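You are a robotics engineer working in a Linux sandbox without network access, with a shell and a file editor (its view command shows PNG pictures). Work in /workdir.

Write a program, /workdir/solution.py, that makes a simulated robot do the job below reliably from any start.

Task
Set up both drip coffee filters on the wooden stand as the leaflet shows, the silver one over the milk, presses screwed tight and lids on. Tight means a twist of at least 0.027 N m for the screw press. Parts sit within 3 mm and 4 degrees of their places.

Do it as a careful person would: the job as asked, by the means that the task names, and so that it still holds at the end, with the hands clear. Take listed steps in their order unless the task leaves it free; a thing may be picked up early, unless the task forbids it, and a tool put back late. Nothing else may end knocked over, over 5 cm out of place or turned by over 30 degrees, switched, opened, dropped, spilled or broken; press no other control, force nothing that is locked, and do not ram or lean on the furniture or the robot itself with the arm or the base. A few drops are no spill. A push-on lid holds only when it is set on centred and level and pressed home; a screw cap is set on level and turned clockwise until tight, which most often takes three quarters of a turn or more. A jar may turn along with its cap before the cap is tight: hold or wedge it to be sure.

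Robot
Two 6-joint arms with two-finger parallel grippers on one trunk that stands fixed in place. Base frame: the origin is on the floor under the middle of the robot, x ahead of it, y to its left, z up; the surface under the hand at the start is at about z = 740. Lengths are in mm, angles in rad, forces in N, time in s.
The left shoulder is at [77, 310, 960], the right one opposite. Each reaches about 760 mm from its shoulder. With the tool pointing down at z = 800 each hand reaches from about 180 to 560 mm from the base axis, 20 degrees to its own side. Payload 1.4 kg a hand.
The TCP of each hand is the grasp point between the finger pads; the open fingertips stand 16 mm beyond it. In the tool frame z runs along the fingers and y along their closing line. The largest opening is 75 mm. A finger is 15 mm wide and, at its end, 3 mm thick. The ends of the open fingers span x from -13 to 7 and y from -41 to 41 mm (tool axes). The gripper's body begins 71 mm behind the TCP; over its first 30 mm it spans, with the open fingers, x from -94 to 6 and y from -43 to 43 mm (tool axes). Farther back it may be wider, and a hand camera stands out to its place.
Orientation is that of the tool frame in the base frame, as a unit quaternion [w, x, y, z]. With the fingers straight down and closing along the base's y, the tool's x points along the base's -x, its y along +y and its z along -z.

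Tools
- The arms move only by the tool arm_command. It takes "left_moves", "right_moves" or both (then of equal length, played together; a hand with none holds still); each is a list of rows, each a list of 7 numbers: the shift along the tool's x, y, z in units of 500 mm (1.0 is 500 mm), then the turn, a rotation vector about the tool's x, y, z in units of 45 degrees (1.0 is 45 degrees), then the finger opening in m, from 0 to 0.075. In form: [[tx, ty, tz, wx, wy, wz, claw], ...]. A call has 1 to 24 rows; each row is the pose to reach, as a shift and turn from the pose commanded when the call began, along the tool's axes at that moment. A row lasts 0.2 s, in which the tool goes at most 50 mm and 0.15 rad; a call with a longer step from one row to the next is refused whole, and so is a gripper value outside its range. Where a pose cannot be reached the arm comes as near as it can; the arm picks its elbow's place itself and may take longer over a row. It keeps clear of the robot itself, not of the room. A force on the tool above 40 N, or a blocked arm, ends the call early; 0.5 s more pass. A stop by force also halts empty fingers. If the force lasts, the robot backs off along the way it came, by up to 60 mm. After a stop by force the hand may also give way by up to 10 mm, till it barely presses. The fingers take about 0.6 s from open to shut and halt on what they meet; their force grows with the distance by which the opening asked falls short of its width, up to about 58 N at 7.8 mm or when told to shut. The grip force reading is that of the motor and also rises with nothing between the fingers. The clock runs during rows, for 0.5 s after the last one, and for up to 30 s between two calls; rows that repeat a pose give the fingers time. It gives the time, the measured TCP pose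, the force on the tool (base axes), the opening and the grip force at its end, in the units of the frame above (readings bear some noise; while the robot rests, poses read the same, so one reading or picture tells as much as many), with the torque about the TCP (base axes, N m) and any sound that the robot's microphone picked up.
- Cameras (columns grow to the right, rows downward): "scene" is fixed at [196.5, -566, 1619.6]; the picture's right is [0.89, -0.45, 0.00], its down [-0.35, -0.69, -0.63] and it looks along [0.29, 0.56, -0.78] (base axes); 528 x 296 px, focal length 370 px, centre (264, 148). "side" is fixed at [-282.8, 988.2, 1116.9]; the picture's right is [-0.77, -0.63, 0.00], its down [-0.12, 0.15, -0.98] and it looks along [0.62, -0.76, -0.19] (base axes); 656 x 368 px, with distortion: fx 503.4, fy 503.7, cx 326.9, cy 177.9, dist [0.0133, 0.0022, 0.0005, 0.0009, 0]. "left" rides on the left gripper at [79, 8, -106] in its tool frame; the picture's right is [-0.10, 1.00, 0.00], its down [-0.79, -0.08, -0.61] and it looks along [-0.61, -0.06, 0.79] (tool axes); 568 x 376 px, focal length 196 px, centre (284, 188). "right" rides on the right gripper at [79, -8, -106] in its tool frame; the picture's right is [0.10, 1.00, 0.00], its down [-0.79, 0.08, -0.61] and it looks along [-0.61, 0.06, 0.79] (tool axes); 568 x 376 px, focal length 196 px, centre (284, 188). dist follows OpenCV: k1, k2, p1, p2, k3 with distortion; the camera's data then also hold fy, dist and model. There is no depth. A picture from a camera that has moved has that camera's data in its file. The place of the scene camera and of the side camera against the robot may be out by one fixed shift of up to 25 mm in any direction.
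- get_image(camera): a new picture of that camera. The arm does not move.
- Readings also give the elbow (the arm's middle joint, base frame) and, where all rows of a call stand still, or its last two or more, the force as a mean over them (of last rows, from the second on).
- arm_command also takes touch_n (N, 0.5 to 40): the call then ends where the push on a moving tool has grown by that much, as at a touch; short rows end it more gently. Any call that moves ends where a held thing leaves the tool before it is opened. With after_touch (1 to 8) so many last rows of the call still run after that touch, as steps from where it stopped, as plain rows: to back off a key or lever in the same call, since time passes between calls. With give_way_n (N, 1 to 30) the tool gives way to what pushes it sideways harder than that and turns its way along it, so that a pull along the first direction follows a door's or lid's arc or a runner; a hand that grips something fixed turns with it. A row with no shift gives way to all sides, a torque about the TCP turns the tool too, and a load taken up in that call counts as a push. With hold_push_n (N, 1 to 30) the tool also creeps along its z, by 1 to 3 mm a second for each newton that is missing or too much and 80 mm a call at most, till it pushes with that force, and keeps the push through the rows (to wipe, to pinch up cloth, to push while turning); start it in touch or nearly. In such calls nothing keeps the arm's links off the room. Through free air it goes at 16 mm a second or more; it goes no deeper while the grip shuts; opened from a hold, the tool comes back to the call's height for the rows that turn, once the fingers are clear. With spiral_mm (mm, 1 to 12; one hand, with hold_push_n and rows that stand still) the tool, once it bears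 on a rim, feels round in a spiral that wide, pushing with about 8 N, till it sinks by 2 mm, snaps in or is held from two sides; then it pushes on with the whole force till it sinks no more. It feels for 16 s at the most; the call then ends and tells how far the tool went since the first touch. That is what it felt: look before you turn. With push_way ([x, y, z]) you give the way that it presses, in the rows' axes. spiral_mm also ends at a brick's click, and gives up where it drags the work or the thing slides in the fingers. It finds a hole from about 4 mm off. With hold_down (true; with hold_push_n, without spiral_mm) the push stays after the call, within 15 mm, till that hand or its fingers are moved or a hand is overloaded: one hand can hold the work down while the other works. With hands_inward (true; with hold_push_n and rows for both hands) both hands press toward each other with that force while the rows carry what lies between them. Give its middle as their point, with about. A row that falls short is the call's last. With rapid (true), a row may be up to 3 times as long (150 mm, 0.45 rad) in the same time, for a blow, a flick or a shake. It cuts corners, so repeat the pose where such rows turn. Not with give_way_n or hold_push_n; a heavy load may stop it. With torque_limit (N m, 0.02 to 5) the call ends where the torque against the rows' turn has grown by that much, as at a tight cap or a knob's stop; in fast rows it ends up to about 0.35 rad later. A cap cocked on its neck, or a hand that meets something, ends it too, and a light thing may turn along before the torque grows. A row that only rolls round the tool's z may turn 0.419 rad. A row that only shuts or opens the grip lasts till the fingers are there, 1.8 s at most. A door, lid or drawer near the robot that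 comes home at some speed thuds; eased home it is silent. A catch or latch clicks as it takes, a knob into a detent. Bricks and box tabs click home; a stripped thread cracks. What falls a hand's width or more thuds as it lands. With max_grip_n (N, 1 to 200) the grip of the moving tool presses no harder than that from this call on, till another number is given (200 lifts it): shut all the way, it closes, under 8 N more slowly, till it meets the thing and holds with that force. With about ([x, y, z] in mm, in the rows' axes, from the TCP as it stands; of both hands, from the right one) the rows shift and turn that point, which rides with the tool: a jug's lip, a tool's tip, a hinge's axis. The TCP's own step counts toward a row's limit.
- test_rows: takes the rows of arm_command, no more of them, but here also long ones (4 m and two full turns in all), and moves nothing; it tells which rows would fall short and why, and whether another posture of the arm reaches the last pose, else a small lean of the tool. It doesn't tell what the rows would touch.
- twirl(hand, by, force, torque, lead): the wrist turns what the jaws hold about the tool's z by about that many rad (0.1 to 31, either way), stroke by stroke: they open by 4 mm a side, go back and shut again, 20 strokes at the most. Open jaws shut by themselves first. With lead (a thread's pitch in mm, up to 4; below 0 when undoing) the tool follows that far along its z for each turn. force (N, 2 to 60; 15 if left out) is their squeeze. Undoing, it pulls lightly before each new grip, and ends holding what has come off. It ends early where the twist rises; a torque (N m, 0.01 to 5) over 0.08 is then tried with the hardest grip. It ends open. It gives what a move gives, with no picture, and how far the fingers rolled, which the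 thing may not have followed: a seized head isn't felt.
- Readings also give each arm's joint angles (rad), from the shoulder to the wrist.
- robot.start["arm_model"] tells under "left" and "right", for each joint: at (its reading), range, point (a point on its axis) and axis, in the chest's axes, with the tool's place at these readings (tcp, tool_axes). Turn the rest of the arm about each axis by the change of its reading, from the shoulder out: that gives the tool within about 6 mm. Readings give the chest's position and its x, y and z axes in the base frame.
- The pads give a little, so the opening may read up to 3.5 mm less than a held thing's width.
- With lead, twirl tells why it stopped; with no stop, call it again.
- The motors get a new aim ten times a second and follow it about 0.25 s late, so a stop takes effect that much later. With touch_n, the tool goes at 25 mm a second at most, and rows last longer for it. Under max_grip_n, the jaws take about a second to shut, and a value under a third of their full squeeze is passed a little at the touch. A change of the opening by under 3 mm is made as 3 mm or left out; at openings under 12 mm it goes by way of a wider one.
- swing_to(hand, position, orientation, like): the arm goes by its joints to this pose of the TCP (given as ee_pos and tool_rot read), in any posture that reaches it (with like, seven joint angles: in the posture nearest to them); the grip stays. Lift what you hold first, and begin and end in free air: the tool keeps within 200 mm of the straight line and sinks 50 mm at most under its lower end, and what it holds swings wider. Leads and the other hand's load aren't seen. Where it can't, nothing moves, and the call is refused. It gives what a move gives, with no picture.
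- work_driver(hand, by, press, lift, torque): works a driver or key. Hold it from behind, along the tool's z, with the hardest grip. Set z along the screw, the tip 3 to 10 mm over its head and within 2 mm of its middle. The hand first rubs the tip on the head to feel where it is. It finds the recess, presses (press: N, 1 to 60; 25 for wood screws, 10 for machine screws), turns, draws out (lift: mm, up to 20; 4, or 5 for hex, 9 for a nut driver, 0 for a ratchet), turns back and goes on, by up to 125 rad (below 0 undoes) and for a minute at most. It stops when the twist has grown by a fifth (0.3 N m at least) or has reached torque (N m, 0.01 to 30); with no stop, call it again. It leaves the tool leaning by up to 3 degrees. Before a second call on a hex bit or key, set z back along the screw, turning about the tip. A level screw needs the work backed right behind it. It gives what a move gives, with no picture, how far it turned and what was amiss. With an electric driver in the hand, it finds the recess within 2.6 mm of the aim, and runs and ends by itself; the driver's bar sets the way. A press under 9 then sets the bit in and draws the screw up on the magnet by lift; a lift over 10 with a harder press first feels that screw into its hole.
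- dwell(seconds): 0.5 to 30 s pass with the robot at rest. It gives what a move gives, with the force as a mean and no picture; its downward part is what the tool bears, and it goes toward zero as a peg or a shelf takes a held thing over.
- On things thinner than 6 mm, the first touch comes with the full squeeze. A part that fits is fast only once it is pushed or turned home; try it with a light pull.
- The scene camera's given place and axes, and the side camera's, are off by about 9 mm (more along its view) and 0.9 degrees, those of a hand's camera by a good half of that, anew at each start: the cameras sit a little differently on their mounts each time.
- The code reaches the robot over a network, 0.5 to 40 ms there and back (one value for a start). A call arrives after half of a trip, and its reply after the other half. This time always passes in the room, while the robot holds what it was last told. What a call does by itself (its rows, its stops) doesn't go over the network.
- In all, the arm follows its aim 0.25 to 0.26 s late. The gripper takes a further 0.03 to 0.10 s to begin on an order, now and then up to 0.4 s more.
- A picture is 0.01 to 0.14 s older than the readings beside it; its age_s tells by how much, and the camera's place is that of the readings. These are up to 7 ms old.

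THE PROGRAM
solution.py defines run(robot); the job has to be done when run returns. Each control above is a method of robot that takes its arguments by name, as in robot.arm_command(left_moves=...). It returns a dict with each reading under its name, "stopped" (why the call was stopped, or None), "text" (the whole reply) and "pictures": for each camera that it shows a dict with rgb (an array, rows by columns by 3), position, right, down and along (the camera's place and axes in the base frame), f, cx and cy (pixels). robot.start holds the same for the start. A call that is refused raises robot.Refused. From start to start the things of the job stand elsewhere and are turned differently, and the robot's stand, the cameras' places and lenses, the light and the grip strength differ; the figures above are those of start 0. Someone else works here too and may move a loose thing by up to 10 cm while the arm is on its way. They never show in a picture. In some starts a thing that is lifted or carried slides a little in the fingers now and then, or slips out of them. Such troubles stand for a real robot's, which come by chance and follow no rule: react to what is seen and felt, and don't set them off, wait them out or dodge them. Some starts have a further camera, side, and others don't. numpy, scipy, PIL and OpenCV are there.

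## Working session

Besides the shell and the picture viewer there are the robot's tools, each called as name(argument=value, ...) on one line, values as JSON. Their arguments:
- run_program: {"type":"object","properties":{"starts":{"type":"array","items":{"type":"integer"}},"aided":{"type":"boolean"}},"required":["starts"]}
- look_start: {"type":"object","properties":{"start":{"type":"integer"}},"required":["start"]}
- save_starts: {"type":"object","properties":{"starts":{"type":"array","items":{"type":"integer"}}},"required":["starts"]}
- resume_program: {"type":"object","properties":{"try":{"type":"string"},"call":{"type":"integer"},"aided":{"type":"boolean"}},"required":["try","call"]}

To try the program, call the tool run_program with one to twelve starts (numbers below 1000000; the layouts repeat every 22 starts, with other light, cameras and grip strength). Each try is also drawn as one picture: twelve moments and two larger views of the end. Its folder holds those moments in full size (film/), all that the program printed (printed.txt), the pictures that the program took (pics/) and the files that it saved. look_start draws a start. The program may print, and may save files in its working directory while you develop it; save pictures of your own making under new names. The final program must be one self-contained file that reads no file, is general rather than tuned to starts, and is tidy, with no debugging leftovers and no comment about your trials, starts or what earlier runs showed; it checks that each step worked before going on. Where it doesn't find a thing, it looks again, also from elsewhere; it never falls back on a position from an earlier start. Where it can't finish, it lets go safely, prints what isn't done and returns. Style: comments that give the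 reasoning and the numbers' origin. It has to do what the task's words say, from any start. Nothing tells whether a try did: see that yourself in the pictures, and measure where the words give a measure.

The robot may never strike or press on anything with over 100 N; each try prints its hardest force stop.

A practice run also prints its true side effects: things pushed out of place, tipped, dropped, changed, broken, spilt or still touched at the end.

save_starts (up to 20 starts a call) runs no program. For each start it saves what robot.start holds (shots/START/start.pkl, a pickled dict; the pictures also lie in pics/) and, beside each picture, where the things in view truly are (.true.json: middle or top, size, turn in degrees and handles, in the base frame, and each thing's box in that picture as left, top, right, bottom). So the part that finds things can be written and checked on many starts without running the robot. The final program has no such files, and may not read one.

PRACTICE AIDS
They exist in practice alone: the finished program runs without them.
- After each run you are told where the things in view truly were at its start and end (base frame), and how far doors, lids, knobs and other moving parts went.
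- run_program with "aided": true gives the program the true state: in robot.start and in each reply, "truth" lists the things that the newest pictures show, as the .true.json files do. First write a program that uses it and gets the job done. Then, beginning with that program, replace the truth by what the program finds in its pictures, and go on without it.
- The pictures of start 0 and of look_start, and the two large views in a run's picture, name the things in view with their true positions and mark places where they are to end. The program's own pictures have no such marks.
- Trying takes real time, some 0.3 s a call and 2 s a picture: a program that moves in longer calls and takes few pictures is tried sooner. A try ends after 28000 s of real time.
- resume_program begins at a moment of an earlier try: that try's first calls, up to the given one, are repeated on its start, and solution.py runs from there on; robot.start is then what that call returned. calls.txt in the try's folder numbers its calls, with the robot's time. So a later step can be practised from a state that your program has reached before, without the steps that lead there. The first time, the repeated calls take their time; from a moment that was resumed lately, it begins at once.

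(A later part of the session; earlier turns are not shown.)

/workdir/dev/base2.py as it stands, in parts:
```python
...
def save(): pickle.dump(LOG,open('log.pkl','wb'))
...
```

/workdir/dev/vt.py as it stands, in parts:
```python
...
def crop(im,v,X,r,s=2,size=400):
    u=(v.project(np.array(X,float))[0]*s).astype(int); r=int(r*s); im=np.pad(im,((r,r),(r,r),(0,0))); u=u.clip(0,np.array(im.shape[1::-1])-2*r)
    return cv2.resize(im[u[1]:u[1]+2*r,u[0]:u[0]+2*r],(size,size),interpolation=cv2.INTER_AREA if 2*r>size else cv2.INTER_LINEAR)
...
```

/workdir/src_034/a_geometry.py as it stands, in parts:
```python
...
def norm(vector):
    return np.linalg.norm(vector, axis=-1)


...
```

run_program(starts=[70,71,72,73,74,75,76,77,78,79])

```text
start 70: the program ran to its end; ended at 1352 s after 840 calls; force stops 0; side effects: none; picture: runs/034_start70/film.png
truly, at the start (base frame, mm): wooden coffee stand middle [558.0, -4.0, 750.0], turned 56.0 degrees; glass of condensed milk middle [576.0, 218.0, 789.0], turned 36.0 degrees; silver filter saucer middle [497.0, -247.0, 756.0], turned -90.0 degrees; silver filter chamber middle [647.0, 398.0, 774.0], turned -90.0 degrees; silver filter lid middle [454.0, 416.0, 760.0], turned -38.0 degrees; empty coffee tumbler middle [714.0, -213.0, 786.0], turned 147.0 degrees; red filter saucer middle [440.0, 213.0, 756.0], turned -112.0 degrees; red filter chamber middle [707.0, -378.0, 772.0], turned -117.0 degrees; red filter lid middle [453.0, -356.0, 760.0], turned 67.0 degrees; screw press middle [442.0, 298.0, 764.0], turned 97.0 degrees; screw press middle [561.0, -397.0, 764.0], turned 91.0 degrees; coffee glass board middle [558.0, 303.0, 744.0], turned -94.0 degrees; yellow t-shirt middle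 [594.0, -570.0, 777.0], its own corners (two of the hem, then the upper outer ends) [[590.0, -491.0, 746.0], [598.0, -563.0, 746.0], [496.0, -619.0, 746.0], [671.0, -516.0, 746.0]], the middle of its top edge [571.0, -654.0, 750.0], 21% lying open; blue washing trug middle [585.0, -567.0, 782.0], turned 180.0 degrees; drip filter board middle [572.0, -312.0, 744.0], turned -90.0 degrees
truly, at the end (base frame, mm): wooden coffee stand middle [558.0, -4.0, 750.0], turned 56.0 degrees; glass of condensed milk middle [590.0, 46.0, 792.0], turned 15.0 degrees; silver filter saucer middle [590.0, 48.0, 835.0], turned -76.0 degrees; silver filter chamber middle [589.0, 48.0, 861.0], turned -130.0 degrees; silver filter lid middle [590.0, 48.0, 894.0], turned -80.0 degrees; empty coffee tumbler middle [523.0, -53.0, 792.0], turned 167.0 degrees; red filter saucer middle [524.0, -55.0, 835.0], turned -148.0 degrees; red filter chamber middle [524.0, -54.0, 861.0], turned -100.0 degrees; red filter lid middle [524.0, -54.0, 894.0], turned 104.0 degrees; screw press middle [589.0, 48.0, 868.0], turned 70.0 degrees; screw press middle [524.0, -54.0, 868.0], turned 114.0 degrees; blue washing trug middle [585.0, -567.0, 782.0], turned 180.0 degrees; yellow t-shirt middle [594.0, -570.0, 777.0], its own corners (two of the hem, then the upper outer ends) [[590.0, -491.0, 746.0], [598.0, -563.0, 746.0], [496.0, -619.0, 746.0], [671.0, -516.0, 746.0]], the middle of its top edge [571.0, -654.0, 750.0], 21% lying open; drip filter board middle [572.0, -312.0, 744.0], turned -90.0 degrees; coffee glass board middle [558.0, 303.0, 744.0], turned -94.0 degrees
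Both filters are set up.

start 71: the program ran to its end; ended at 1304 s after 780 calls; force stops 0; side effects: none; picture: runs/034_start71/film.png
truly, at the start (base frame, mm): wooden coffee stand middle [462.0, -34.0, 750.0], turned 81.0 degrees; glass of condensed milk middle [575.0, 159.0, 789.0], turned -89.0 degrees; silver filter saucer middle [507.0, -247.0, 756.0], turned -112.0 degrees; silver filter chamber middle [458.0, 359.0, 774.0], turned -105.0 degrees; silver filter lid middle [548.0, 389.0, 760.0], turned -18.0 degrees; empty coffee tumbler middle [685.0, -258.0, 789.0], turned 84.0 degrees; red filter saucer middle [445.0, 237.0, 756.0], turned -163.0 degrees; red filter chamber middle [571.0, -364.0, 774.0], turned -164.0 degrees; red filter lid middle [487.0, -412.0, 760.0], turned -92.0 degrees; screw press middle [636.0, 225.0, 764.0], turned 166.0 degrees; screw press middle [676.0, -355.0, 764.0], turned -96.0 degrees; coffee glass board middle [541.0, 270.0, 744.0], turned -97.0 degrees; blue washing trug middle [585.0, -617.0, 782.0], turned 180.0 degrees; yellow t-shirt middle [594.0, -620.0, 777.0], its own corners (two of the hem, then the upper outer ends) [[590.0, -541.0, 746.0], [598.0, -613.0, 746.0], [496.0, -669.0, 746.0], [671.0, -566.0, 746.0]], the middle of its top edge [571.0, -704.0, 750.0], 21% lying open; drip filter board middle [565.0, -345.0, 744.0], turned -92.0 degrees
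truly, at the end (base frame, mm): wooden coffee stand middle [462.0, -34.0, 750.0], turned 81.0 degrees; glass of condensed milk middle [471.0, 26.0, 792.0], turned -109.0 degrees; silver filter saucer middle [471.0, 28.0, 835.0], turned -80.0 degrees; silver filter chamber middle [470.0, 27.0, 861.0], turned -156.0 degrees; silver filter lid middle [469.0, 26.0, 894.0], turned -61.0 degrees; empty coffee tumbler middle [454.0, -93.0, 792.0], turned 105.0 degrees; red filter saucer middle [453.0, -93.0, 835.0], turned 156.0 degrees; red filter chamber middle [452.0, -92.0, 861.0], turned -146.0 degrees; red filter lid middle [451.0, -93.0, 894.0], turned -52.0 degrees; screw press middle [470.0, 27.0, 868.0], turned 129.0 degrees; screw press middle [452.0, -92.0, 868.0], turned -79.0 degrees; drip filter board middle [565.0, -345.0, 744.0], turned -92.0 degrees; coffee glass board middle [541.0, 270.0, 744.0], turned -97.0 degrees; blue washing trug middle [585.0, -617.0, 782.0], turned 180.0 degrees; yellow t-shirt middle [594.0, -620.0, 777.0], its own corners (two of the hem, then the upper outer ends) [[590.0, -541.0, 746.0], [598.0, -613.0, 746.0], [496.0, -669.0, 746.0], [671.0, -566.0, 746.0]], the middle of its top edge [571.0, -704.0, 750.0], 21% lying open
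Setback: the silver filter's saucer isn't where it was.
Both filters are set up.

start 72: the program ran to its end; ended at 1098 s after 641 calls; force stops 0; side effects: none; picture: runs/034_start72/film.png
truly, at the start (base frame, mm): wooden coffee stand middle [508.0, 31.0, 750.0], turned 89.0 degrees; glass of condensed milk middle [672.0, 309.0, 789.0], turned 43.0 degrees; silver filter saucer middle [472.0, -151.0, 756.0], turned -169.0 degrees; silver filter chamber middle [479.0, 389.0, 774.0], turned 93.0 degrees; silver filter lid middle [494.0, 473.0, 760.0], turned 69.0 degrees; empty coffee tumbler middle [581.0, -220.0, 789.0], turned -118.0 degrees; red filter saucer middle [479.0, 291.0, 756.0], turned 6.0 degrees; red filter chamber middle [665.0, -294.0, 774.0], turned -19.0 degrees; red filter lid middle [442.0, -293.0, 760.0], turned 3.0 degrees; screw press middle [574.0, 400.0, 764.0], turned 97.0 degrees; screw press middle [543.0, -345.0, 764.0], turned 140.0 degrees; blue washing trug middle [585.0, -517.0, 782.0], turned 180.0 degrees; yellow t-shirt middle [594.0, -520.0, 777.0], its own corners (two of the hem, then the upper outer ends) [[590.0, -441.0, 746.0], [598.0, -513.0, 746.0], [496.0, -569.0, 746.0], [671.0, -466.0, 746.0]], the middle of its top edge [571.0, -604.0, 750.0], 21% lying open; coffee glass board middle [572.0, 350.0, 744.0], turned -90.0 degrees; drip filter board middle [557.0, -257.0, 744.0], turned -91.0 degrees
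truly, at the end (base frame, mm): wooden coffee stand middle [508.0, 31.0, 750.0], turned 89.0 degrees; glass of condensed milk middle [508.0, 92.0, 792.0], turned 15.0 degrees; silver filter saucer middle [509.0, 91.0, 835.0], turned -151.0 degrees; silver filter chamber middle [508.0, 91.0, 861.0], turned 36.0 degrees; silver filter lid middle [509.0, 91.0, 894.0], turned 23.0 degrees; empty coffee tumbler middle [507.0, -30.0, 792.0], turned -95.0 degrees; red filter saucer middle [508.0, -29.0, 835.0], turned -30.0 degrees; red filter chamber middle [508.0, -29.0, 861.0], turned -1.0 degrees; red filter lid middle [508.0, -29.0, 894.0], turned 34.0 degrees; screw press middle [508.0, 91.0, 868.0], turned 42.0 degrees; screw press middle [508.0, -29.0, 868.0], turned 163.0 degrees; yellow t-shirt middle [594.0, -520.0, 777.0], its own corners (two of the hem, then the upper outer ends) [[590.0, -441.0, 746.0], [598.0, -513.0, 746.0], [496.0, -569.0, 746.0], [671.0, -466.0, 746.0]], the middle of its top edge [571.0, -604.0, 750.0], 21% lying open; blue washing trug middle [585.0, -517.0, 782.0], turned 180.0 degrees; coffee glass board middle [572.0, 350.0, 744.0], turned -90.0 degrees; drip filter board middle [557.0, -257.0, 744.0], turned -91.0 degrees
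Both filters are set up.

start 73: the program ran to its end; ended at 1272 s after 759 calls; force stops 0; side effects: none; picture: runs/034_start73/film.png
truly, at the start (base frame, mm): wooden coffee stand middle [462.0, 29.0, 750.0], turned 15.0 degrees; glass of condensed milk middle [653.0, 175.0, 789.0], turned -87.0 degrees; silver filter saucer middle [509.0, -185.0, 756.0], turned 128.0 degrees; silver filter chamber middle [554.0, 179.0, 774.0], turned -179.0 degrees; silver filter lid middle [530.0, 346.0, 760.0], turned 24.0 degrees; empty coffee tumbler middle [622.0, -223.0, 789.0], turned -173.0 degrees; red filter saucer middle [457.0, 221.0, 756.0], turned 67.0 degrees; red filter chamber middle [653.0, -335.0, 774.0], turned -60.0 degrees; red filter lid middle [513.0, -401.0, 760.0], turned 84.0 degrees; screw press middle [440.0, 410.0, 763.0], turned 47.0 degrees; screw press middle [504.0, -310.0, 764.0], turned -48.0 degrees; coffee glass board middle [560.0, 272.0, 744.0], turned -90.0 degrees; blue washing trug middle [585.0, -567.0, 782.0], turned 180.0 degrees; yellow t-shirt middle [594.0, -570.0, 777.0], its own corners (two of the hem, then the upper outer ends) [[590.0, -491.0, 746.0], [598.0, -563.0, 746.0], [496.0, -619.0, 746.0], [671.0, -516.0, 746.0]], the middle of its top edge [571.0, -654.0, 750.0], 21% lying open; drip filter board middle [572.0, -312.0, 744.0], turned -90.0 degrees
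truly, at the end (base frame, mm): wooden coffee stand middle [462.0, 29.0, 750.0], turned 15.0 degrees; glass of condensed milk middle [520.0, 45.0, 792.0], turned -106.0 degrees; silver filter saucer middle [520.0, 43.0, 835.0], turned 153.0 degrees; silver filter chamber middle [519.0, 43.0, 861.0], turned 153.0 degrees; silver filter lid middle [519.0, 44.0, 894.0], turned -10.0 degrees; empty coffee tumbler middle [405.0, 12.0, 792.0], turned -140.0 degrees; red filter saucer middle [404.0, 13.0, 835.0], turned 39.0 degrees; red filter chamber middle [404.0, 12.0, 861.0], turned -25.0 degrees; red filter lid middle [404.0, 12.0, 894.0], turned 139.0 degrees; screw press middle [519.0, 43.0, 868.0], turned -6.0 degrees; screw press middle [404.0, 12.0, 868.0], turned -15.0 degrees; blue washing trug middle [585.0, -567.0, 782.0], turned 180.0 degrees; yellow t-shirt middle [594.0, -570.0, 777.0], its own corners (two of the hem, then the upper outer ends) [[590.0, -491.0, 746.0], [598.0, -563.0, 746.0], [496.0, -619.0, 746.0], [671.0, -516.0, 746.0]], the middle of its top edge [571.0, -654.0, 750.0], 21% lying open; drip filter board middle [572.0, -312.0, 744.0], turned -90.0 degrees; coffee glass board middle [560.0, 272.0, 744.0], turned -90.0 degrees
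Both filters are set up.

start 74: the program ran to its end; ended at 1417 s after 854 calls; force stops 0; side effects: none; picture: runs/034_start74/film.png
truly, at the start (base frame, mm): wooden coffee stand middle [462.0, 62.0, 750.0], turned -89.0 degrees; glass of condensed milk middle [615.0, 256.0, 789.0], turned -66.0 degrees; silver filter saucer middle [449.0, -180.0, 756.0], turned 25.0 degrees; silver filter chamber middle [598.0, 429.0, 774.0], turned 24.0 degrees; silver filter lid middle [492.0, 489.0, 758.0], turned -92.0 degrees; empty coffee tumbler middle [690.0, -227.0, 789.0], turned -45.0 degrees; red filter saucer middle [461.0, 301.0, 756.0], turned -78.0 degrees; red filter chamber middle [638.0, -310.0, 774.0], turned 81.0 degrees; red filter lid middle [553.0, -189.0, 760.0], turned 113.0 degrees; screw press middle [690.0, 427.0, 764.0], turned 84.0 degrees; screw press middle [530.0, -323.0, 764.0], turned 57.0 degrees; yellow t-shirt middle [594.0, -520.0, 777.0], its own corners (two of the hem, then the upper outer ends) [[590.0, -441.0, 746.0], [598.0, -513.0, 746.0], [496.0, -569.0, 746.0], [671.0, -466.0, 746.0]], the middle of its top edge [571.0, -604.0, 750.0], 21% lying open; blue washing trug middle [585.0, -517.0, 782.0], turned 180.0 degrees; coffee glass board middle [572.0, 350.0, 744.0], turned -90.0 degrees; drip filter board middle [572.0, -262.0, 744.0], turned -90.0 degrees
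truly, at the end (base frame, mm): wooden coffee stand middle [462.0, 61.0, 750.0], turned -89.0 degrees; glass of condensed milk middle [462.0, 120.0, 792.0], turned -86.0 degrees; silver filter saucer middle [461.0, 122.0, 835.0], turned 50.0 degrees; silver filter chamber middle [461.0, 122.0, 861.0], turned -32.0 degrees; silver filter lid middle [461.0, 122.0, 894.0], turned -139.0 degrees; empty coffee tumbler middle [462.0, 1.0, 792.0], turned -17.0 degrees; red filter saucer middle [463.0, 2.0, 835.0], turned -123.0 degrees; red filter chamber middle [462.0, 2.0, 861.0], turned 107.0 degrees; red filter lid middle [463.0, 2.0, 894.0], turned 135.0 degrees; screw press middle [461.0, 122.0, 868.0], turned 34.0 degrees; screw press middle [462.0, 2.0, 868.0], turned 84.0 degrees; blue washing trug middle [585.0, -517.0, 782.0], turned 180.0 degrees; yellow t-shirt middle [594.0, -520.0, 777.0], its own corners (two of the hem, then the upper outer ends) [[590.0, -441.0, 746.0], [598.0, -513.0, 746.0], [496.0, -569.0, 746.0], [671.0, -466.0, 746.0]], the middle of its top edge [571.0, -604.0, 750.0], 21% lying open; coffee glass board middle [572.0, 350.0, 744.0], turned -90.0 degrees; drip filter board middle [572.0, -262.0, 744.0], turned -90.0 degrees
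Setback: the fingers didn't come to the silver filter's press.
Setback: the right arm was stopped: stopped in row 8 (right hand): the held thing left the tool; the commanded pose is now the measured one.
Both filters are set up.

start 75: the program ran to its end; ended at 1220 s after 759 calls; force stops 0; side effects: none; picture: runs/034_start75/film.png
truly, at the start (base frame, mm): wooden coffee stand middle [488.0, 7.0, 750.0], turned 168.0 degrees; glass of condensed milk middle [651.0, 180.0, 789.0], turned 138.0 degrees; silver filter saucer middle [468.0, -173.0, 756.0], turned 50.0 degrees; silver filter chamber middle [665.0, 295.0, 774.0], turned 165.0 degrees; silver filter lid middle [500.0, 358.0, 760.0], turned -57.0 degrees; empty coffee tumbler middle [558.0, -366.0, 789.0], turned -112.0 degrees; red filter saucer middle [478.0, 224.0, 756.0], turned -48.0 degrees; red filter chamber middle [676.0, -361.0, 774.0], turned 132.0 degrees; red filter lid middle [452.0, -327.0, 760.0], turned 87.0 degrees; screw press middle [615.0, 389.0, 764.0], turned -154.0 degrees; screw press middle [582.0, -281.0, 764.0], turned 180.0 degrees; coffee glass board middle [569.0, 277.0, 744.0], turned -87.0 degrees; yellow t-shirt middle [594.0, -570.0, 777.0], its own corners (two of the hem, then the upper outer ends) [[590.0, -491.0, 746.0], [598.0, -563.0, 746.0], [496.0, -619.0, 746.0], [671.0, -516.0, 746.0]], the middle of its top edge [571.0, -654.0, 750.0], 21% lying open; blue washing trug middle [585.0, -567.0, 782.0], turned 180.0 degrees; drip filter board middle [560.0, -282.0, 744.0], turned -89.0 degrees
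truly, at the end (base frame, mm): wooden coffee stand middle [488.0, 7.0, 750.0], turned 168.0 degrees; glass of condensed milk middle [430.0, 18.0, 792.0], turned 111.0 degrees; silver filter saucer middle [429.0, 19.0, 835.0], turned 75.0 degrees; silver filter chamber middle [429.0, 18.0, 861.0], turned 116.0 degrees; silver filter lid middle [429.0, 19.0, 894.0], turned -102.0 degrees; empty coffee tumbler middle [546.0, -6.0, 792.0], turned -74.0 degrees; red filter saucer middle [547.0, -5.0, 835.0], turned -76.0 degrees; red filter chamber middle [547.0, -5.0, 861.0], turned 166.0 degrees; red filter lid middle [548.0, -5.0, 894.0], turned 122.0 degrees; screw press middle [429.0, 18.0, 868.0], turned 147.0 degrees; screw press middle [547.0, -5.0, 868.0], turned -154.0 degrees; blue washing trug middle [585.0, -567.0, 782.0], turned 180.0 degrees; yellow t-shirt middle [594.0, -570.0, 777.0], its own corners (two of the hem, then the upper outer ends) [[590.0, -491.0, 746.0], [598.0, -563.0, 746.0], [496.0, -619.0, 746.0], [671.0, -516.0, 746.0]], the middle of its top edge [571.0, -654.0, 750.0], 21% lying open; drip filter board middle [560.0, -282.0, 744.0], turned -89.0 degrees; coffee glass board middle [569.0, 277.0, 744.0], turned -87.0 degrees
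Both filters are set up.

start 76: the program ran to its end; ended at 1244 s after 754 calls; force stops 0; side effects: none; picture: runs/034_start76/film.png
truly, at the start (base frame, mm): wooden coffee stand middle [509.0, -72.0, 750.0], turned -149.0 degrees; glass of condensed milk middle [678.0, 179.0, 789.0], turned -28.0 degrees; silver filter saucer middle [451.0, -299.0, 756.0], turned -176.0 degrees; silver filter chamber middle [567.0, 138.0, 774.0], turned 151.0 degrees; silver filter lid middle [463.0, 288.0, 760.0], turned -106.0 degrees; empty coffee tumbler middle [623.0, -324.0, 789.0], turned 130.0 degrees; red filter saucer middle [515.0, 388.0, 754.0], turned 9.0 degrees; red filter chamber middle [603.0, -435.0, 774.0], turned -91.0 degrees; red filter lid middle [473.0, -391.0, 760.0], turned -79.0 degrees; screw press middle [471.0, 183.0, 764.0], turned -66.0 degrees; screw press middle [574.0, -235.0, 764.0], turned -88.0 degrees; coffee glass board middle [572.0, 250.0, 744.0], turned -90.0 degrees; drip filter board middle [572.0, -362.0, 744.0], turned -90.0 degrees; yellow t-shirt middle [594.0, -620.0, 777.0], its own corners (two of the hem, then the upper outer ends) [[590.0, -541.0, 746.0], [598.0, -613.0, 746.0], [496.0, -669.0, 746.0], [671.0, -566.0, 746.0]], the middle of its top edge [571.0, -704.0, 750.0], 21% lying open; blue washing trug middle [585.0, -617.0, 782.0], turned 180.0 degrees
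truly, at the end (base frame, mm): wooden coffee stand middle [509.0, -72.0, 750.0], turned -149.0 degrees; glass of condensed milk middle [559.0, -42.0, 792.0], turned -52.0 degrees; silver filter saucer middle [560.0, -40.0, 835.0], turned -145.0 degrees; silver filter chamber middle [560.0, -39.0, 861.0], turned 130.0 degrees; silver filter lid middle [559.0, -40.0, 894.0], turned -139.0 degrees; empty coffee tumbler middle [458.0, -103.0, 792.0], turned 158.0 degrees; red filter saucer middle [457.0, -103.0, 835.0], turned -57.0 degrees; red filter chamber middle [457.0, -102.0, 861.0], turned -71.0 degrees; red filter lid middle [457.0, -102.0, 894.0], turned -38.0 degrees; screw press middle [560.0, -39.0, 868.0], turned -91.0 degrees; screw press middle [457.0, -102.0, 868.0], turned -95.0 degrees; drip filter board middle [572.0, -362.0, 744.0], turned -90.0 degrees; blue washing trug middle [585.0, -617.0, 782.0], turned 180.0 degrees; yellow t-shirt middle [594.0, -620.0, 777.0], its own corners (two of the hem, then the upper outer ends) [[590.0, -541.0, 746.0], [598.0, -613.0, 746.0], [496.0, -669.0, 746.0], [671.0, -566.0, 746.0]], the middle of its top edge [571.0, -704.0, 750.0], 21% lying open; coffee glass board middle [572.0, 250.0, 744.0], turned -90.0 degrees
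Both filters are set up.

start 77: the program ran to its end; ended at 1493 s after 880 calls; force stops 0; side effects: none; picture: runs/034_start77/film.png
truly, at the start (base frame, mm): wooden coffee stand middle [495.0, -15.0, 750.0], turned -158.0 degrees; glass of condensed milk middle [585.0, 174.0, 789.0], turned 22.0 degrees; silver filter saucer middle [525.0, -184.0, 756.0], turned 17.0 degrees; silver filter chamber middle [549.0, 387.0, 774.0], turned 14.0 degrees; silver filter lid middle [651.0, 429.0, 760.0], turned 117.0 degrees; empty coffee tumbler middle [711.0, -191.0, 787.0], turned 50.0 degrees; red filter saucer middle [462.0, 184.0, 756.0], turned -135.0 degrees; red filter chamber middle [695.0, -399.0, 774.0], turned -17.0 degrees; red filter lid middle [491.0, -331.0, 760.0], turned 175.0 degrees; screw press middle [476.0, 419.0, 764.0], turned 85.0 degrees; screw press middle [564.0, -278.0, 764.0], turned -63.0 degrees; coffee glass board middle [556.0, 298.0, 744.0], turned -87.0 degrees; yellow t-shirt middle [594.0, -570.0, 777.0], its own corners (two of the hem, then the upper outer ends) [[590.0, -491.0, 746.0], [598.0, -563.0, 746.0], [496.0, -619.0, 746.0], [671.0, -516.0, 746.0]], the middle of its top edge [571.0, -654.0, 750.0], 21% lying open; blue washing trug middle [585.0, -567.0, 782.0], turned 180.0 degrees; drip filter board middle [572.0, -312.0, 744.0], turned -90.0 degrees
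truly, at the end (base frame, mm): wooden coffee stand middle [495.0, -15.0, 750.0], turned -158.0 degrees; glass of condensed milk middle [552.0, 7.0, 792.0], turned 3.0 degrees; silver filter saucer middle [550.0, 8.0, 835.0], turned 48.0 degrees; silver filter chamber middle [549.0, 9.0, 861.0], turned -12.0 degrees; silver filter lid middle [549.0, 10.0, 894.0], turned 74.0 degrees; empty coffee tumbler middle [441.0, -39.0, 792.0], turned 78.0 degrees; red filter saucer middle [440.0, -37.0, 835.0], turned -171.0 degrees; red filter chamber middle [440.0, -37.0, 861.0], turned 42.0 degrees; red filter lid middle [439.0, -37.0, 894.0], turned -151.0 degrees; screw press middle [549.0, 9.0, 868.0], turned 52.0 degrees; screw press middle [440.0, -37.0, 868.0], turned -40.0 degrees; coffee glass board middle [556.0, 298.0, 744.0], turned -87.0 degrees; blue washing trug middle [585.0, -567.0, 782.0], turned 180.0 degrees; yellow t-shirt middle [594.0, -570.0, 777.0], its own corners (two of the hem, then the upper outer ends) [[590.0, -491.0, 746.0], [598.0, -563.0, 746.0], [496.0, -619.0, 746.0], [671.0, -516.0, 746.0]], the middle of its top edge [571.0, -654.0, 750.0], 21% lying open; drip filter board middle [572.0, -312.0, 744.0], turned -90.0 degrees
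Setback: the right arm was stopped: stopped in row 16 (right hand): the held thing left the tool; the commanded pose is now the measured one.
Both filters are set up.

start 78: the program ran to its end; ended at 1586 s after 933 calls; force stops 0; side effects: none; picture: runs/034_start78/film.png
truly, at the start (base frame, mm): wooden coffee stand middle [527.0, -26.0, 750.0], turned 156.0 degrees; glass of condensed milk middle [633.0, 173.0, 789.0], turned 143.0 degrees; silver filter saucer middle [523.0, -211.0, 756.0], turned 78.0 degrees; silver filter chamber middle [637.0, 298.0, 774.0], turned 173.0 degrees; silver filter lid middle [520.0, 397.0, 760.0], turned 26.0 degrees; empty coffee tumbler middle [709.0, -298.0, 787.0], turned 145.0 degrees; red filter saucer middle [478.0, 181.0, 756.0], turned -78.0 degrees; red filter chamber middle [603.0, -401.0, 774.0], turned 161.0 degrees; red filter lid middle [451.0, -384.0, 760.0], turned 91.0 degrees; screw press middle [462.0, 297.0, 764.0], turned -127.0 degrees; screw press middle [504.0, -310.0, 764.0], turned -142.0 degrees; coffee glass board middle [556.0, 290.0, 744.0], turned -98.0 degrees; blue washing trug middle [585.0, -567.0, 782.0], turned 180.0 degrees; yellow t-shirt middle [594.0, -570.0, 777.0], its own corners (two of the hem, then the upper outer ends) [[590.0, -491.0, 746.0], [598.0, -563.0, 746.0], [496.0, -619.0, 746.0], [671.0, -516.0, 746.0]], the middle of its top edge [571.0, -654.0, 750.0], 21% lying open; drip filter board middle [572.0, -312.0, 744.0], turned -90.0 degrees
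truly, at the end (base frame, mm): wooden coffee stand middle [527.0, -26.0, 750.0], turned 156.0 degrees; glass of condensed milk middle [472.0, -2.0, 792.0], turned 118.0 degrees; silver filter saucer middle [473.0, -1.0, 835.0], turned 116.0 degrees; silver filter chamber middle [473.0, -1.0, 861.0], turned 127.0 degrees; silver filter lid middle [473.0, -1.0, 894.0], turned -21.0 degrees; empty coffee tumbler middle [580.0, -51.0, 792.0], turned 170.0 degrees; red filter saucer middle [581.0, -51.0, 835.0], turned -76.0 degrees; red filter chamber middle [580.0, -51.0, 861.0], turned -67.0 degrees; red filter lid middle [581.0, -51.0, 894.0], turned 129.0 degrees; screw press middle [473.0, -1.0, 868.0], turned 168.0 degrees; screw press middle [580.0, -51.0, 868.0], turned -66.0 degrees; coffee glass board middle [556.0, 290.0, 744.0], turned -98.0 degrees; blue washing trug middle [585.0, -567.0, 782.0], turned 180.0 degrees; yellow t-shirt middle [594.0, -570.0, 777.0], its own corners (two of the hem, then the upper outer ends) [[590.0, -491.0, 746.0], [598.0, -563.0, 746.0], [496.0, -619.0, 746.0], [671.0, -516.0, 746.0]], the middle of its top edge [571.0, -654.0, 750.0], 21% lying open; drip filter board middle [572.0, -312.0, 744.0], turned -90.0 degrees
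Setback: the right arm was stopped: stopped in row 5 (right hand): the held thing left the tool; the commanded pose is now the measured one.
Setback: the silver filter's saucer isn't where it was.
Both filters are set up.

start 79: the program ran to its end; ended at 1297 s after 798 calls; force stops 0; side effects: none; picture: runs/034_start79/film.png
truly, at the start (base frame, mm): wooden coffee stand middle [531.0, 34.0, 750.0], turned 59.0 degrees; glass of condensed milk middle [641.0, 297.0, 789.0], turned -82.0 degrees; silver filter saucer middle [480.0, -178.0, 756.0], turned -117.0 degrees; silver filter chamber middle [489.0, 378.0, 774.0], turned -60.0 degrees; silver filter lid middle [510.0, 482.0, 760.0], turned 130.0 degrees; empty coffee tumbler middle [650.0, -162.0, 789.0], turned 159.0 degrees; red filter saucer middle [486.0, 252.0, 756.0], turned 45.0 degrees; red filter chamber middle [664.0, -329.0, 774.0], turned 146.0 degrees; red filter lid middle [482.0, -334.0, 760.0], turned 10.0 degrees; screw press middle [601.0, 367.0, 764.0], turned -99.0 degrees; screw press middle [577.0, -302.0, 764.0], turned -44.0 degrees; coffee glass board middle [556.0, 360.0, 744.0], turned -82.0 degrees; yellow t-shirt middle [594.0, -520.0, 777.0], its own corners (two of the hem, then the upper outer ends) [[590.0, -441.0, 746.0], [598.0, -513.0, 746.0], [496.0, -569.0, 746.0], [671.0, -466.0, 746.0]], the middle of its top edge [571.0, -604.0, 750.0], 21% lying open; blue washing trug middle [585.0, -517.0, 782.0], turned 180.0 degrees; drip filter board middle [572.0, -262.0, 744.0], turned -90.0 degrees
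truly, at the end (base frame, mm): wooden coffee stand middle [531.0, 34.0, 750.0], turned 59.0 degrees; glass of condensed milk middle [563.0, 85.0, 792.0], turned -107.0 degrees; silver filter saucer middle [563.0, 86.0, 835.0], turned -85.0 degrees; silver filter chamber middle [563.0, 85.0, 861.0], turned -90.0 degrees; silver filter lid middle [563.0, 86.0, 894.0], turned 84.0 degrees; empty coffee tumbler middle [499.0, -18.0, 792.0], turned 178.0 degrees; red filter saucer middle [500.0, -18.0, 835.0], turned 19.0 degrees; red filter chamber middle [499.0, -18.0, 861.0], turned 177.0 degrees; red filter lid middle [500.0, -19.0, 894.0], turned 46.0 degrees; screw press middle [563.0, 85.0, 868.0], turned -126.0 degrees; screw press middle [499.0, -18.0, 868.0], turned -26.0 degrees; coffee glass board middle [556.0, 360.0, 744.0], turned -82.0 degrees; blue washing trug middle [585.0, -517.0, 782.0], turned 180.0 degrees; yellow t-shirt middle [594.0, -520.0, 777.0], its own corners (two of the hem, then the upper outer ends) [[590.0, -441.0, 746.0], [598.0, -513.0, 746.0], [496.0, -569.0, 746.0], [671.0, -466.0, 746.0]], the middle of its top edge [571.0, -604.0, 750.0], 21% lying open; drip filter board middle [572.0, -262.0, 744.0], turned -90.0 degrees
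Both filters are set up.
```

```bash
cd /workdir; ls runs/034_start70 runs/034_start70/film; cat dev/ends.py; cat /tmp/a.txt /tmp/b.txt; cmp <(cat src/[a-y]_*.py | grep -v '^ *note(') solution.py && echo same; cp solution.py solution_034.py
```

```text
runs/034_start70:
calls.txt
film
film.png
pics
printed.txt
solution.py

runs/034_start70/film:
00_0s.png
01_41s.png
02_103s.png
03_171s.png
04_237s.png
05_329s.png
06_455s.png
07_632s.png
08_819s.png
09_1012s.png
10_1181s.png
11_1352s.png
"""final true offsets of the stacks from the recess axes"""
import numpy as np,glob,os,sys
sys.path.insert(0,'/workdir/dev'); import vt
np.set_printoptions(precision=1,suppress=True,linewidth=200)
K=[('glass of','silver filter saucer','silver filter chamber','screw press','silver filter lid'),('tumbler','red filter saucer','red filter chamber','screw press','red filter lid')]
for d in sorted(sum([glob.glob(f'/workdir/runs/{p}*') for p in sys.argv[1:]],[])):
    C=vt.calls(os.path.basename(d)); T={}
    for n,kw,r in C:
        for t in r.get('truth',[]):
            if 'size' in t: T.setdefault(t['name'],[]).append(t)
    st=[v[-1] for k,v in T.items() if 'stand' in k][0]; c=np.array(st['centre'][:2]); u=np.array([np.cos(np.radians(st['yaw'])),np.sin(np.radians(st['yaw']))]); u*=np.sign(u[1])
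    for side,keys in zip((1,-1),K):
        R=c+60*side*u; o=[]
        for k in keys:
            L=[t for n,v in T.items() if k in n for t in v if np.linalg.norm(t['centre'][:2]-R)<25]
            o.append(np.array(L[-1]['centre'][:2])-R if L else np.array([np.nan]*2))
        print(d[-11:],side,*o,'max %.1f'%max(np.linalg.norm(x) for x in o))
lay red filter's saucer
Setback: the red filter's press isn't where it was.
todo []
033_start9 988 339s
lay red filter's press
Setback: the red filter's press isn't where it was.
Setback: the left arm was stopped: it fell short.
diverged at 696 arm_command
033_start4 695 538s
lay red filter's saucer
Setback: the red filter's press isn't where it was.
todo []
033_start9 988 555s
calls 988 988 worst (1.8274270985330077e-13, 866)
lay red filter's press
Setback: the red filter's press isn't where it was.
Setback: the left arm was stopped: it fell short.
diverged at 696 arm_command
033_start4 695 414s
calls 695 695 worst (2.1218096724062718e-13, 568)
same
```

View /workdir/runs/034_start77/film.png

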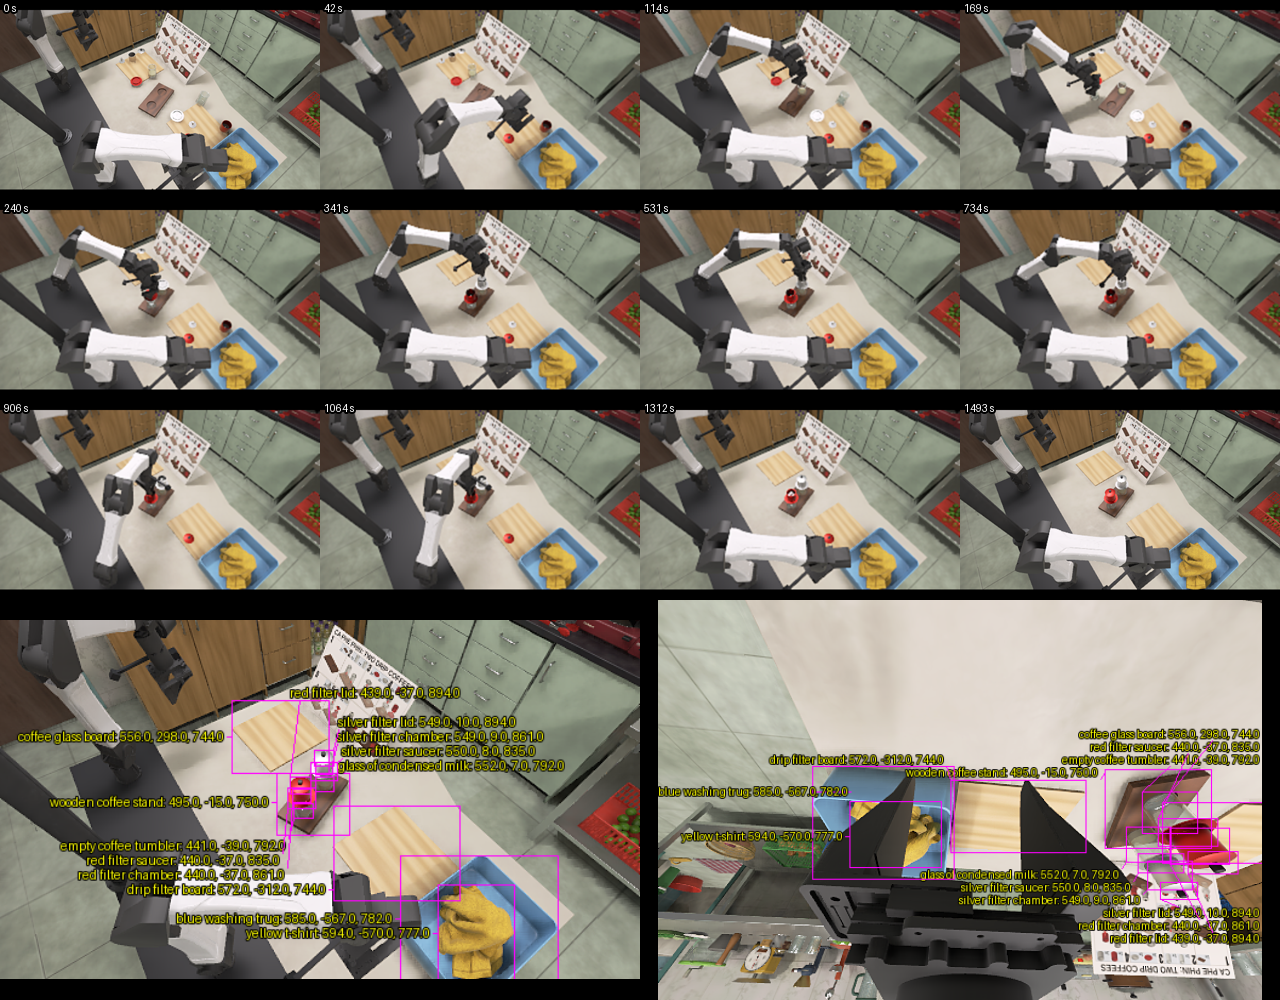

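```bash
cd /workdir; cat > dev/m034.py <<'E'
import numpy as np
# stand x,y,yaw; silver: glass, saucer, chamber, press, lid; red: same
D={70:[(558,-4,56),(590,46),(590,48),(589,48),(589,48),(590,48),(523,-53),(524,-55),(524,-54),(524,-54),(524,-54)],
71:[(462,-34,81),(471,26),(471,28),(470,27),(470,27),(469,26),(454,-93),(453,-93),(452,-92),(452,-92),(451,-93)],
72:[(508,31,89),(508,92),(509,91),(508,91),(508,91),(509,91),(507,-30),(508,-29),(508,-29),(508,-29),(508,-29)],
73:[(462,29,15),(520,45),(520,43),(519,43),(519,43),(519,44),(405,12),(404,13),(404,12),(404,12),(404,12)],
74:[(462,61,-89),(462,120),(461,122),(461,122),(461,122),(461,122),(462,1),(463,2),(462,2),(462,2),(463,2)],
75:[(488,7,168),(430,18),(429,19),(429,18),(429,18),(429,19),(546,-6),(547,-5),(547,-5),(547,-5),(548,-5)],
76:[(509,-72,-149),(559,-42),(560,-40),(560,-39),(560,-39),(559,-40),(458,-103),(457,-103),(457,-102),(457,-102),(457,-102)],
77:[(495,-15,-158),(552,7),(550,8),(549,9),(549,9),(549,10),(441,-39),(440,-37),(440,-37),(440,-37),(439,-37)],
78:[(527,-26,156),(472,-2),(473,-1),(473,-1),(473,-1),(473,-1),(580,-51),(581,-51),(580,-51),(580,-51),(581,-51)],
79:[(531,34,59),(563,85),(563,86),(563,85),(563,85),(563,86),(499,-18),(500,-18),(499,-18),(499,-18),(500,-19)]}
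for s,d in D.items():
    c=np.array(d[0][:2],float); a=np.radians(d[0][2]); u=np.array([np.cos(a),np.sin(a)]); u*=np.sign(u[1]); o=[]
    for side,P in ((1,d[1:6]),(-1,d[6:])):
        P=np.array(P,float); R=c+60*side*u
        o.append('recess '+' '.join('%.1f'%x for x in np.linalg.norm(P-R,axis=1))+' | below '+' '.join('%.1f'%x for x in np.linalg.norm(P-np.array([R,P[0],P[1],P[2],P[2]]),axis=1)))
    print(s,*o,sep='    ')
E
python dev/m034.py; for s in 70 71 72 73 74 75 76 77 78 79; do echo $s $(grep -c -i torque runs/034_start$s/calls.txt) $(wc -l < runs/034_start$s/calls.txt); done; sed -n 1,5p runs/034_start77/calls.txt; grep -n -i "left the tool\|stopped" runs/034_start7[478]/calls.txt | head -30
```

```text
70    recess 1.6 2.7 3.4 3.4 2.7 | below 1.6 2.0 1.0 0.0 1.0    recess 1.6 1.3 0.5 0.5 0.5 | below 1.6 2.2 1.0 0.0 0.0
71    recess 0.8 2.8 2.2 2.2 2.5 | below 0.8 2.0 1.4 0.0 1.4    recess 1.4 0.5 1.4 1.4 1.6 | below 1.4 1.0 1.4 0.0 1.4
72    recess 1.5 0.0 1.0 1.0 0.0 | below 1.5 1.4 1.0 0.0 1.0    recess 1.0 1.0 1.0 1.0 1.0 | below 1.0 1.4 0.0 0.0 0.0
73    recess 0.5 1.5 1.8 1.8 1.1 | below 0.5 2.0 1.0 0.0 1.0    recess 1.8 0.5 1.5 1.5 1.5 | below 1.8 1.4 1.0 0.0 0.0
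74    recess 1.4 1.0 1.0 1.0 1.0 | below 1.4 2.2 0.0 0.0 0.0    recess 1.0 1.0 1.4 1.4 1.0 | below 1.0 1.4 1.0 0.0 1.0
75    recess 1.6 0.6 1.5 1.5 0.6 | below 1.6 1.4 1.0 0.0 1.0    recess 0.9 0.6 0.6 0.6 1.4 | below 0.9 1.4 0.0 0.0 1.0
76    recess 1.7 1.2 2.1 2.1 1.8 | below 1.7 2.2 1.0 0.0 1.4    recess 0.4 0.6 1.1 1.1 1.1 | below 0.4 1.0 1.0 0.0 0.0
77    recess 1.4 0.8 2.2 2.2 3.0 | below 1.4 2.2 1.4 0.0 1.0    recess 2.2 0.8 0.8 0.8 0.6 | below 2.2 2.2 0.0 0.0 1.0
78    recess 0.4 1.0 1.0 1.0 1.0 | below 0.4 1.4 0.0 0.0 0.0    recess 1.9 1.0 1.9 1.9 1.0 | below 1.9 1.0 1.0 0.0 1.0
79    recess 1.2 1.2 1.2 1.2 1.2 | below 1.2 1.0 1.0 0.0 1.0    recess 1.2 0.6 1.2 1.2 1.6 | below 1.2 1.0 1.0 0.0 1.4
70 0 840
71 0 780
72 0 641
73 0 759
74 0 854
75 0 759
76 0 754
77 0 880
78 0 933
79 0 798
1 1.6 s arm_command
2 2.3 s swing_to
3 4.7 s arm_command
4 4.7 s get_image
5 7.3 s arm_command
```

```bash
cd /workdir; python - <<'E'
from PIL import Image, ImageDraw
import glob,json,numpy as np
ims=[]
for s in range(70,80):
    f=sorted(glob.glob(f'runs/034_start{s}/film/*.png'))[-1]; im=Image.open(f).convert('RGB'); w,h=im.size
    c=im.crop((int(w*.25),int(h*.12),int(w*.75),int(h*.72))).resize((440,297),Image.LANCZOS); ImageDraw.Draw(c).text((4,4),str(s),fill=(0,0,255)); ims.append(c)
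W=Image.new('RGB',(440*4,297*3))
for i,c in enumerate(ims): W.paste(c,(i%4*440,i//4*297))
W.save('pics/a.png'); print(w,h)
E
```

```text
640 400
```

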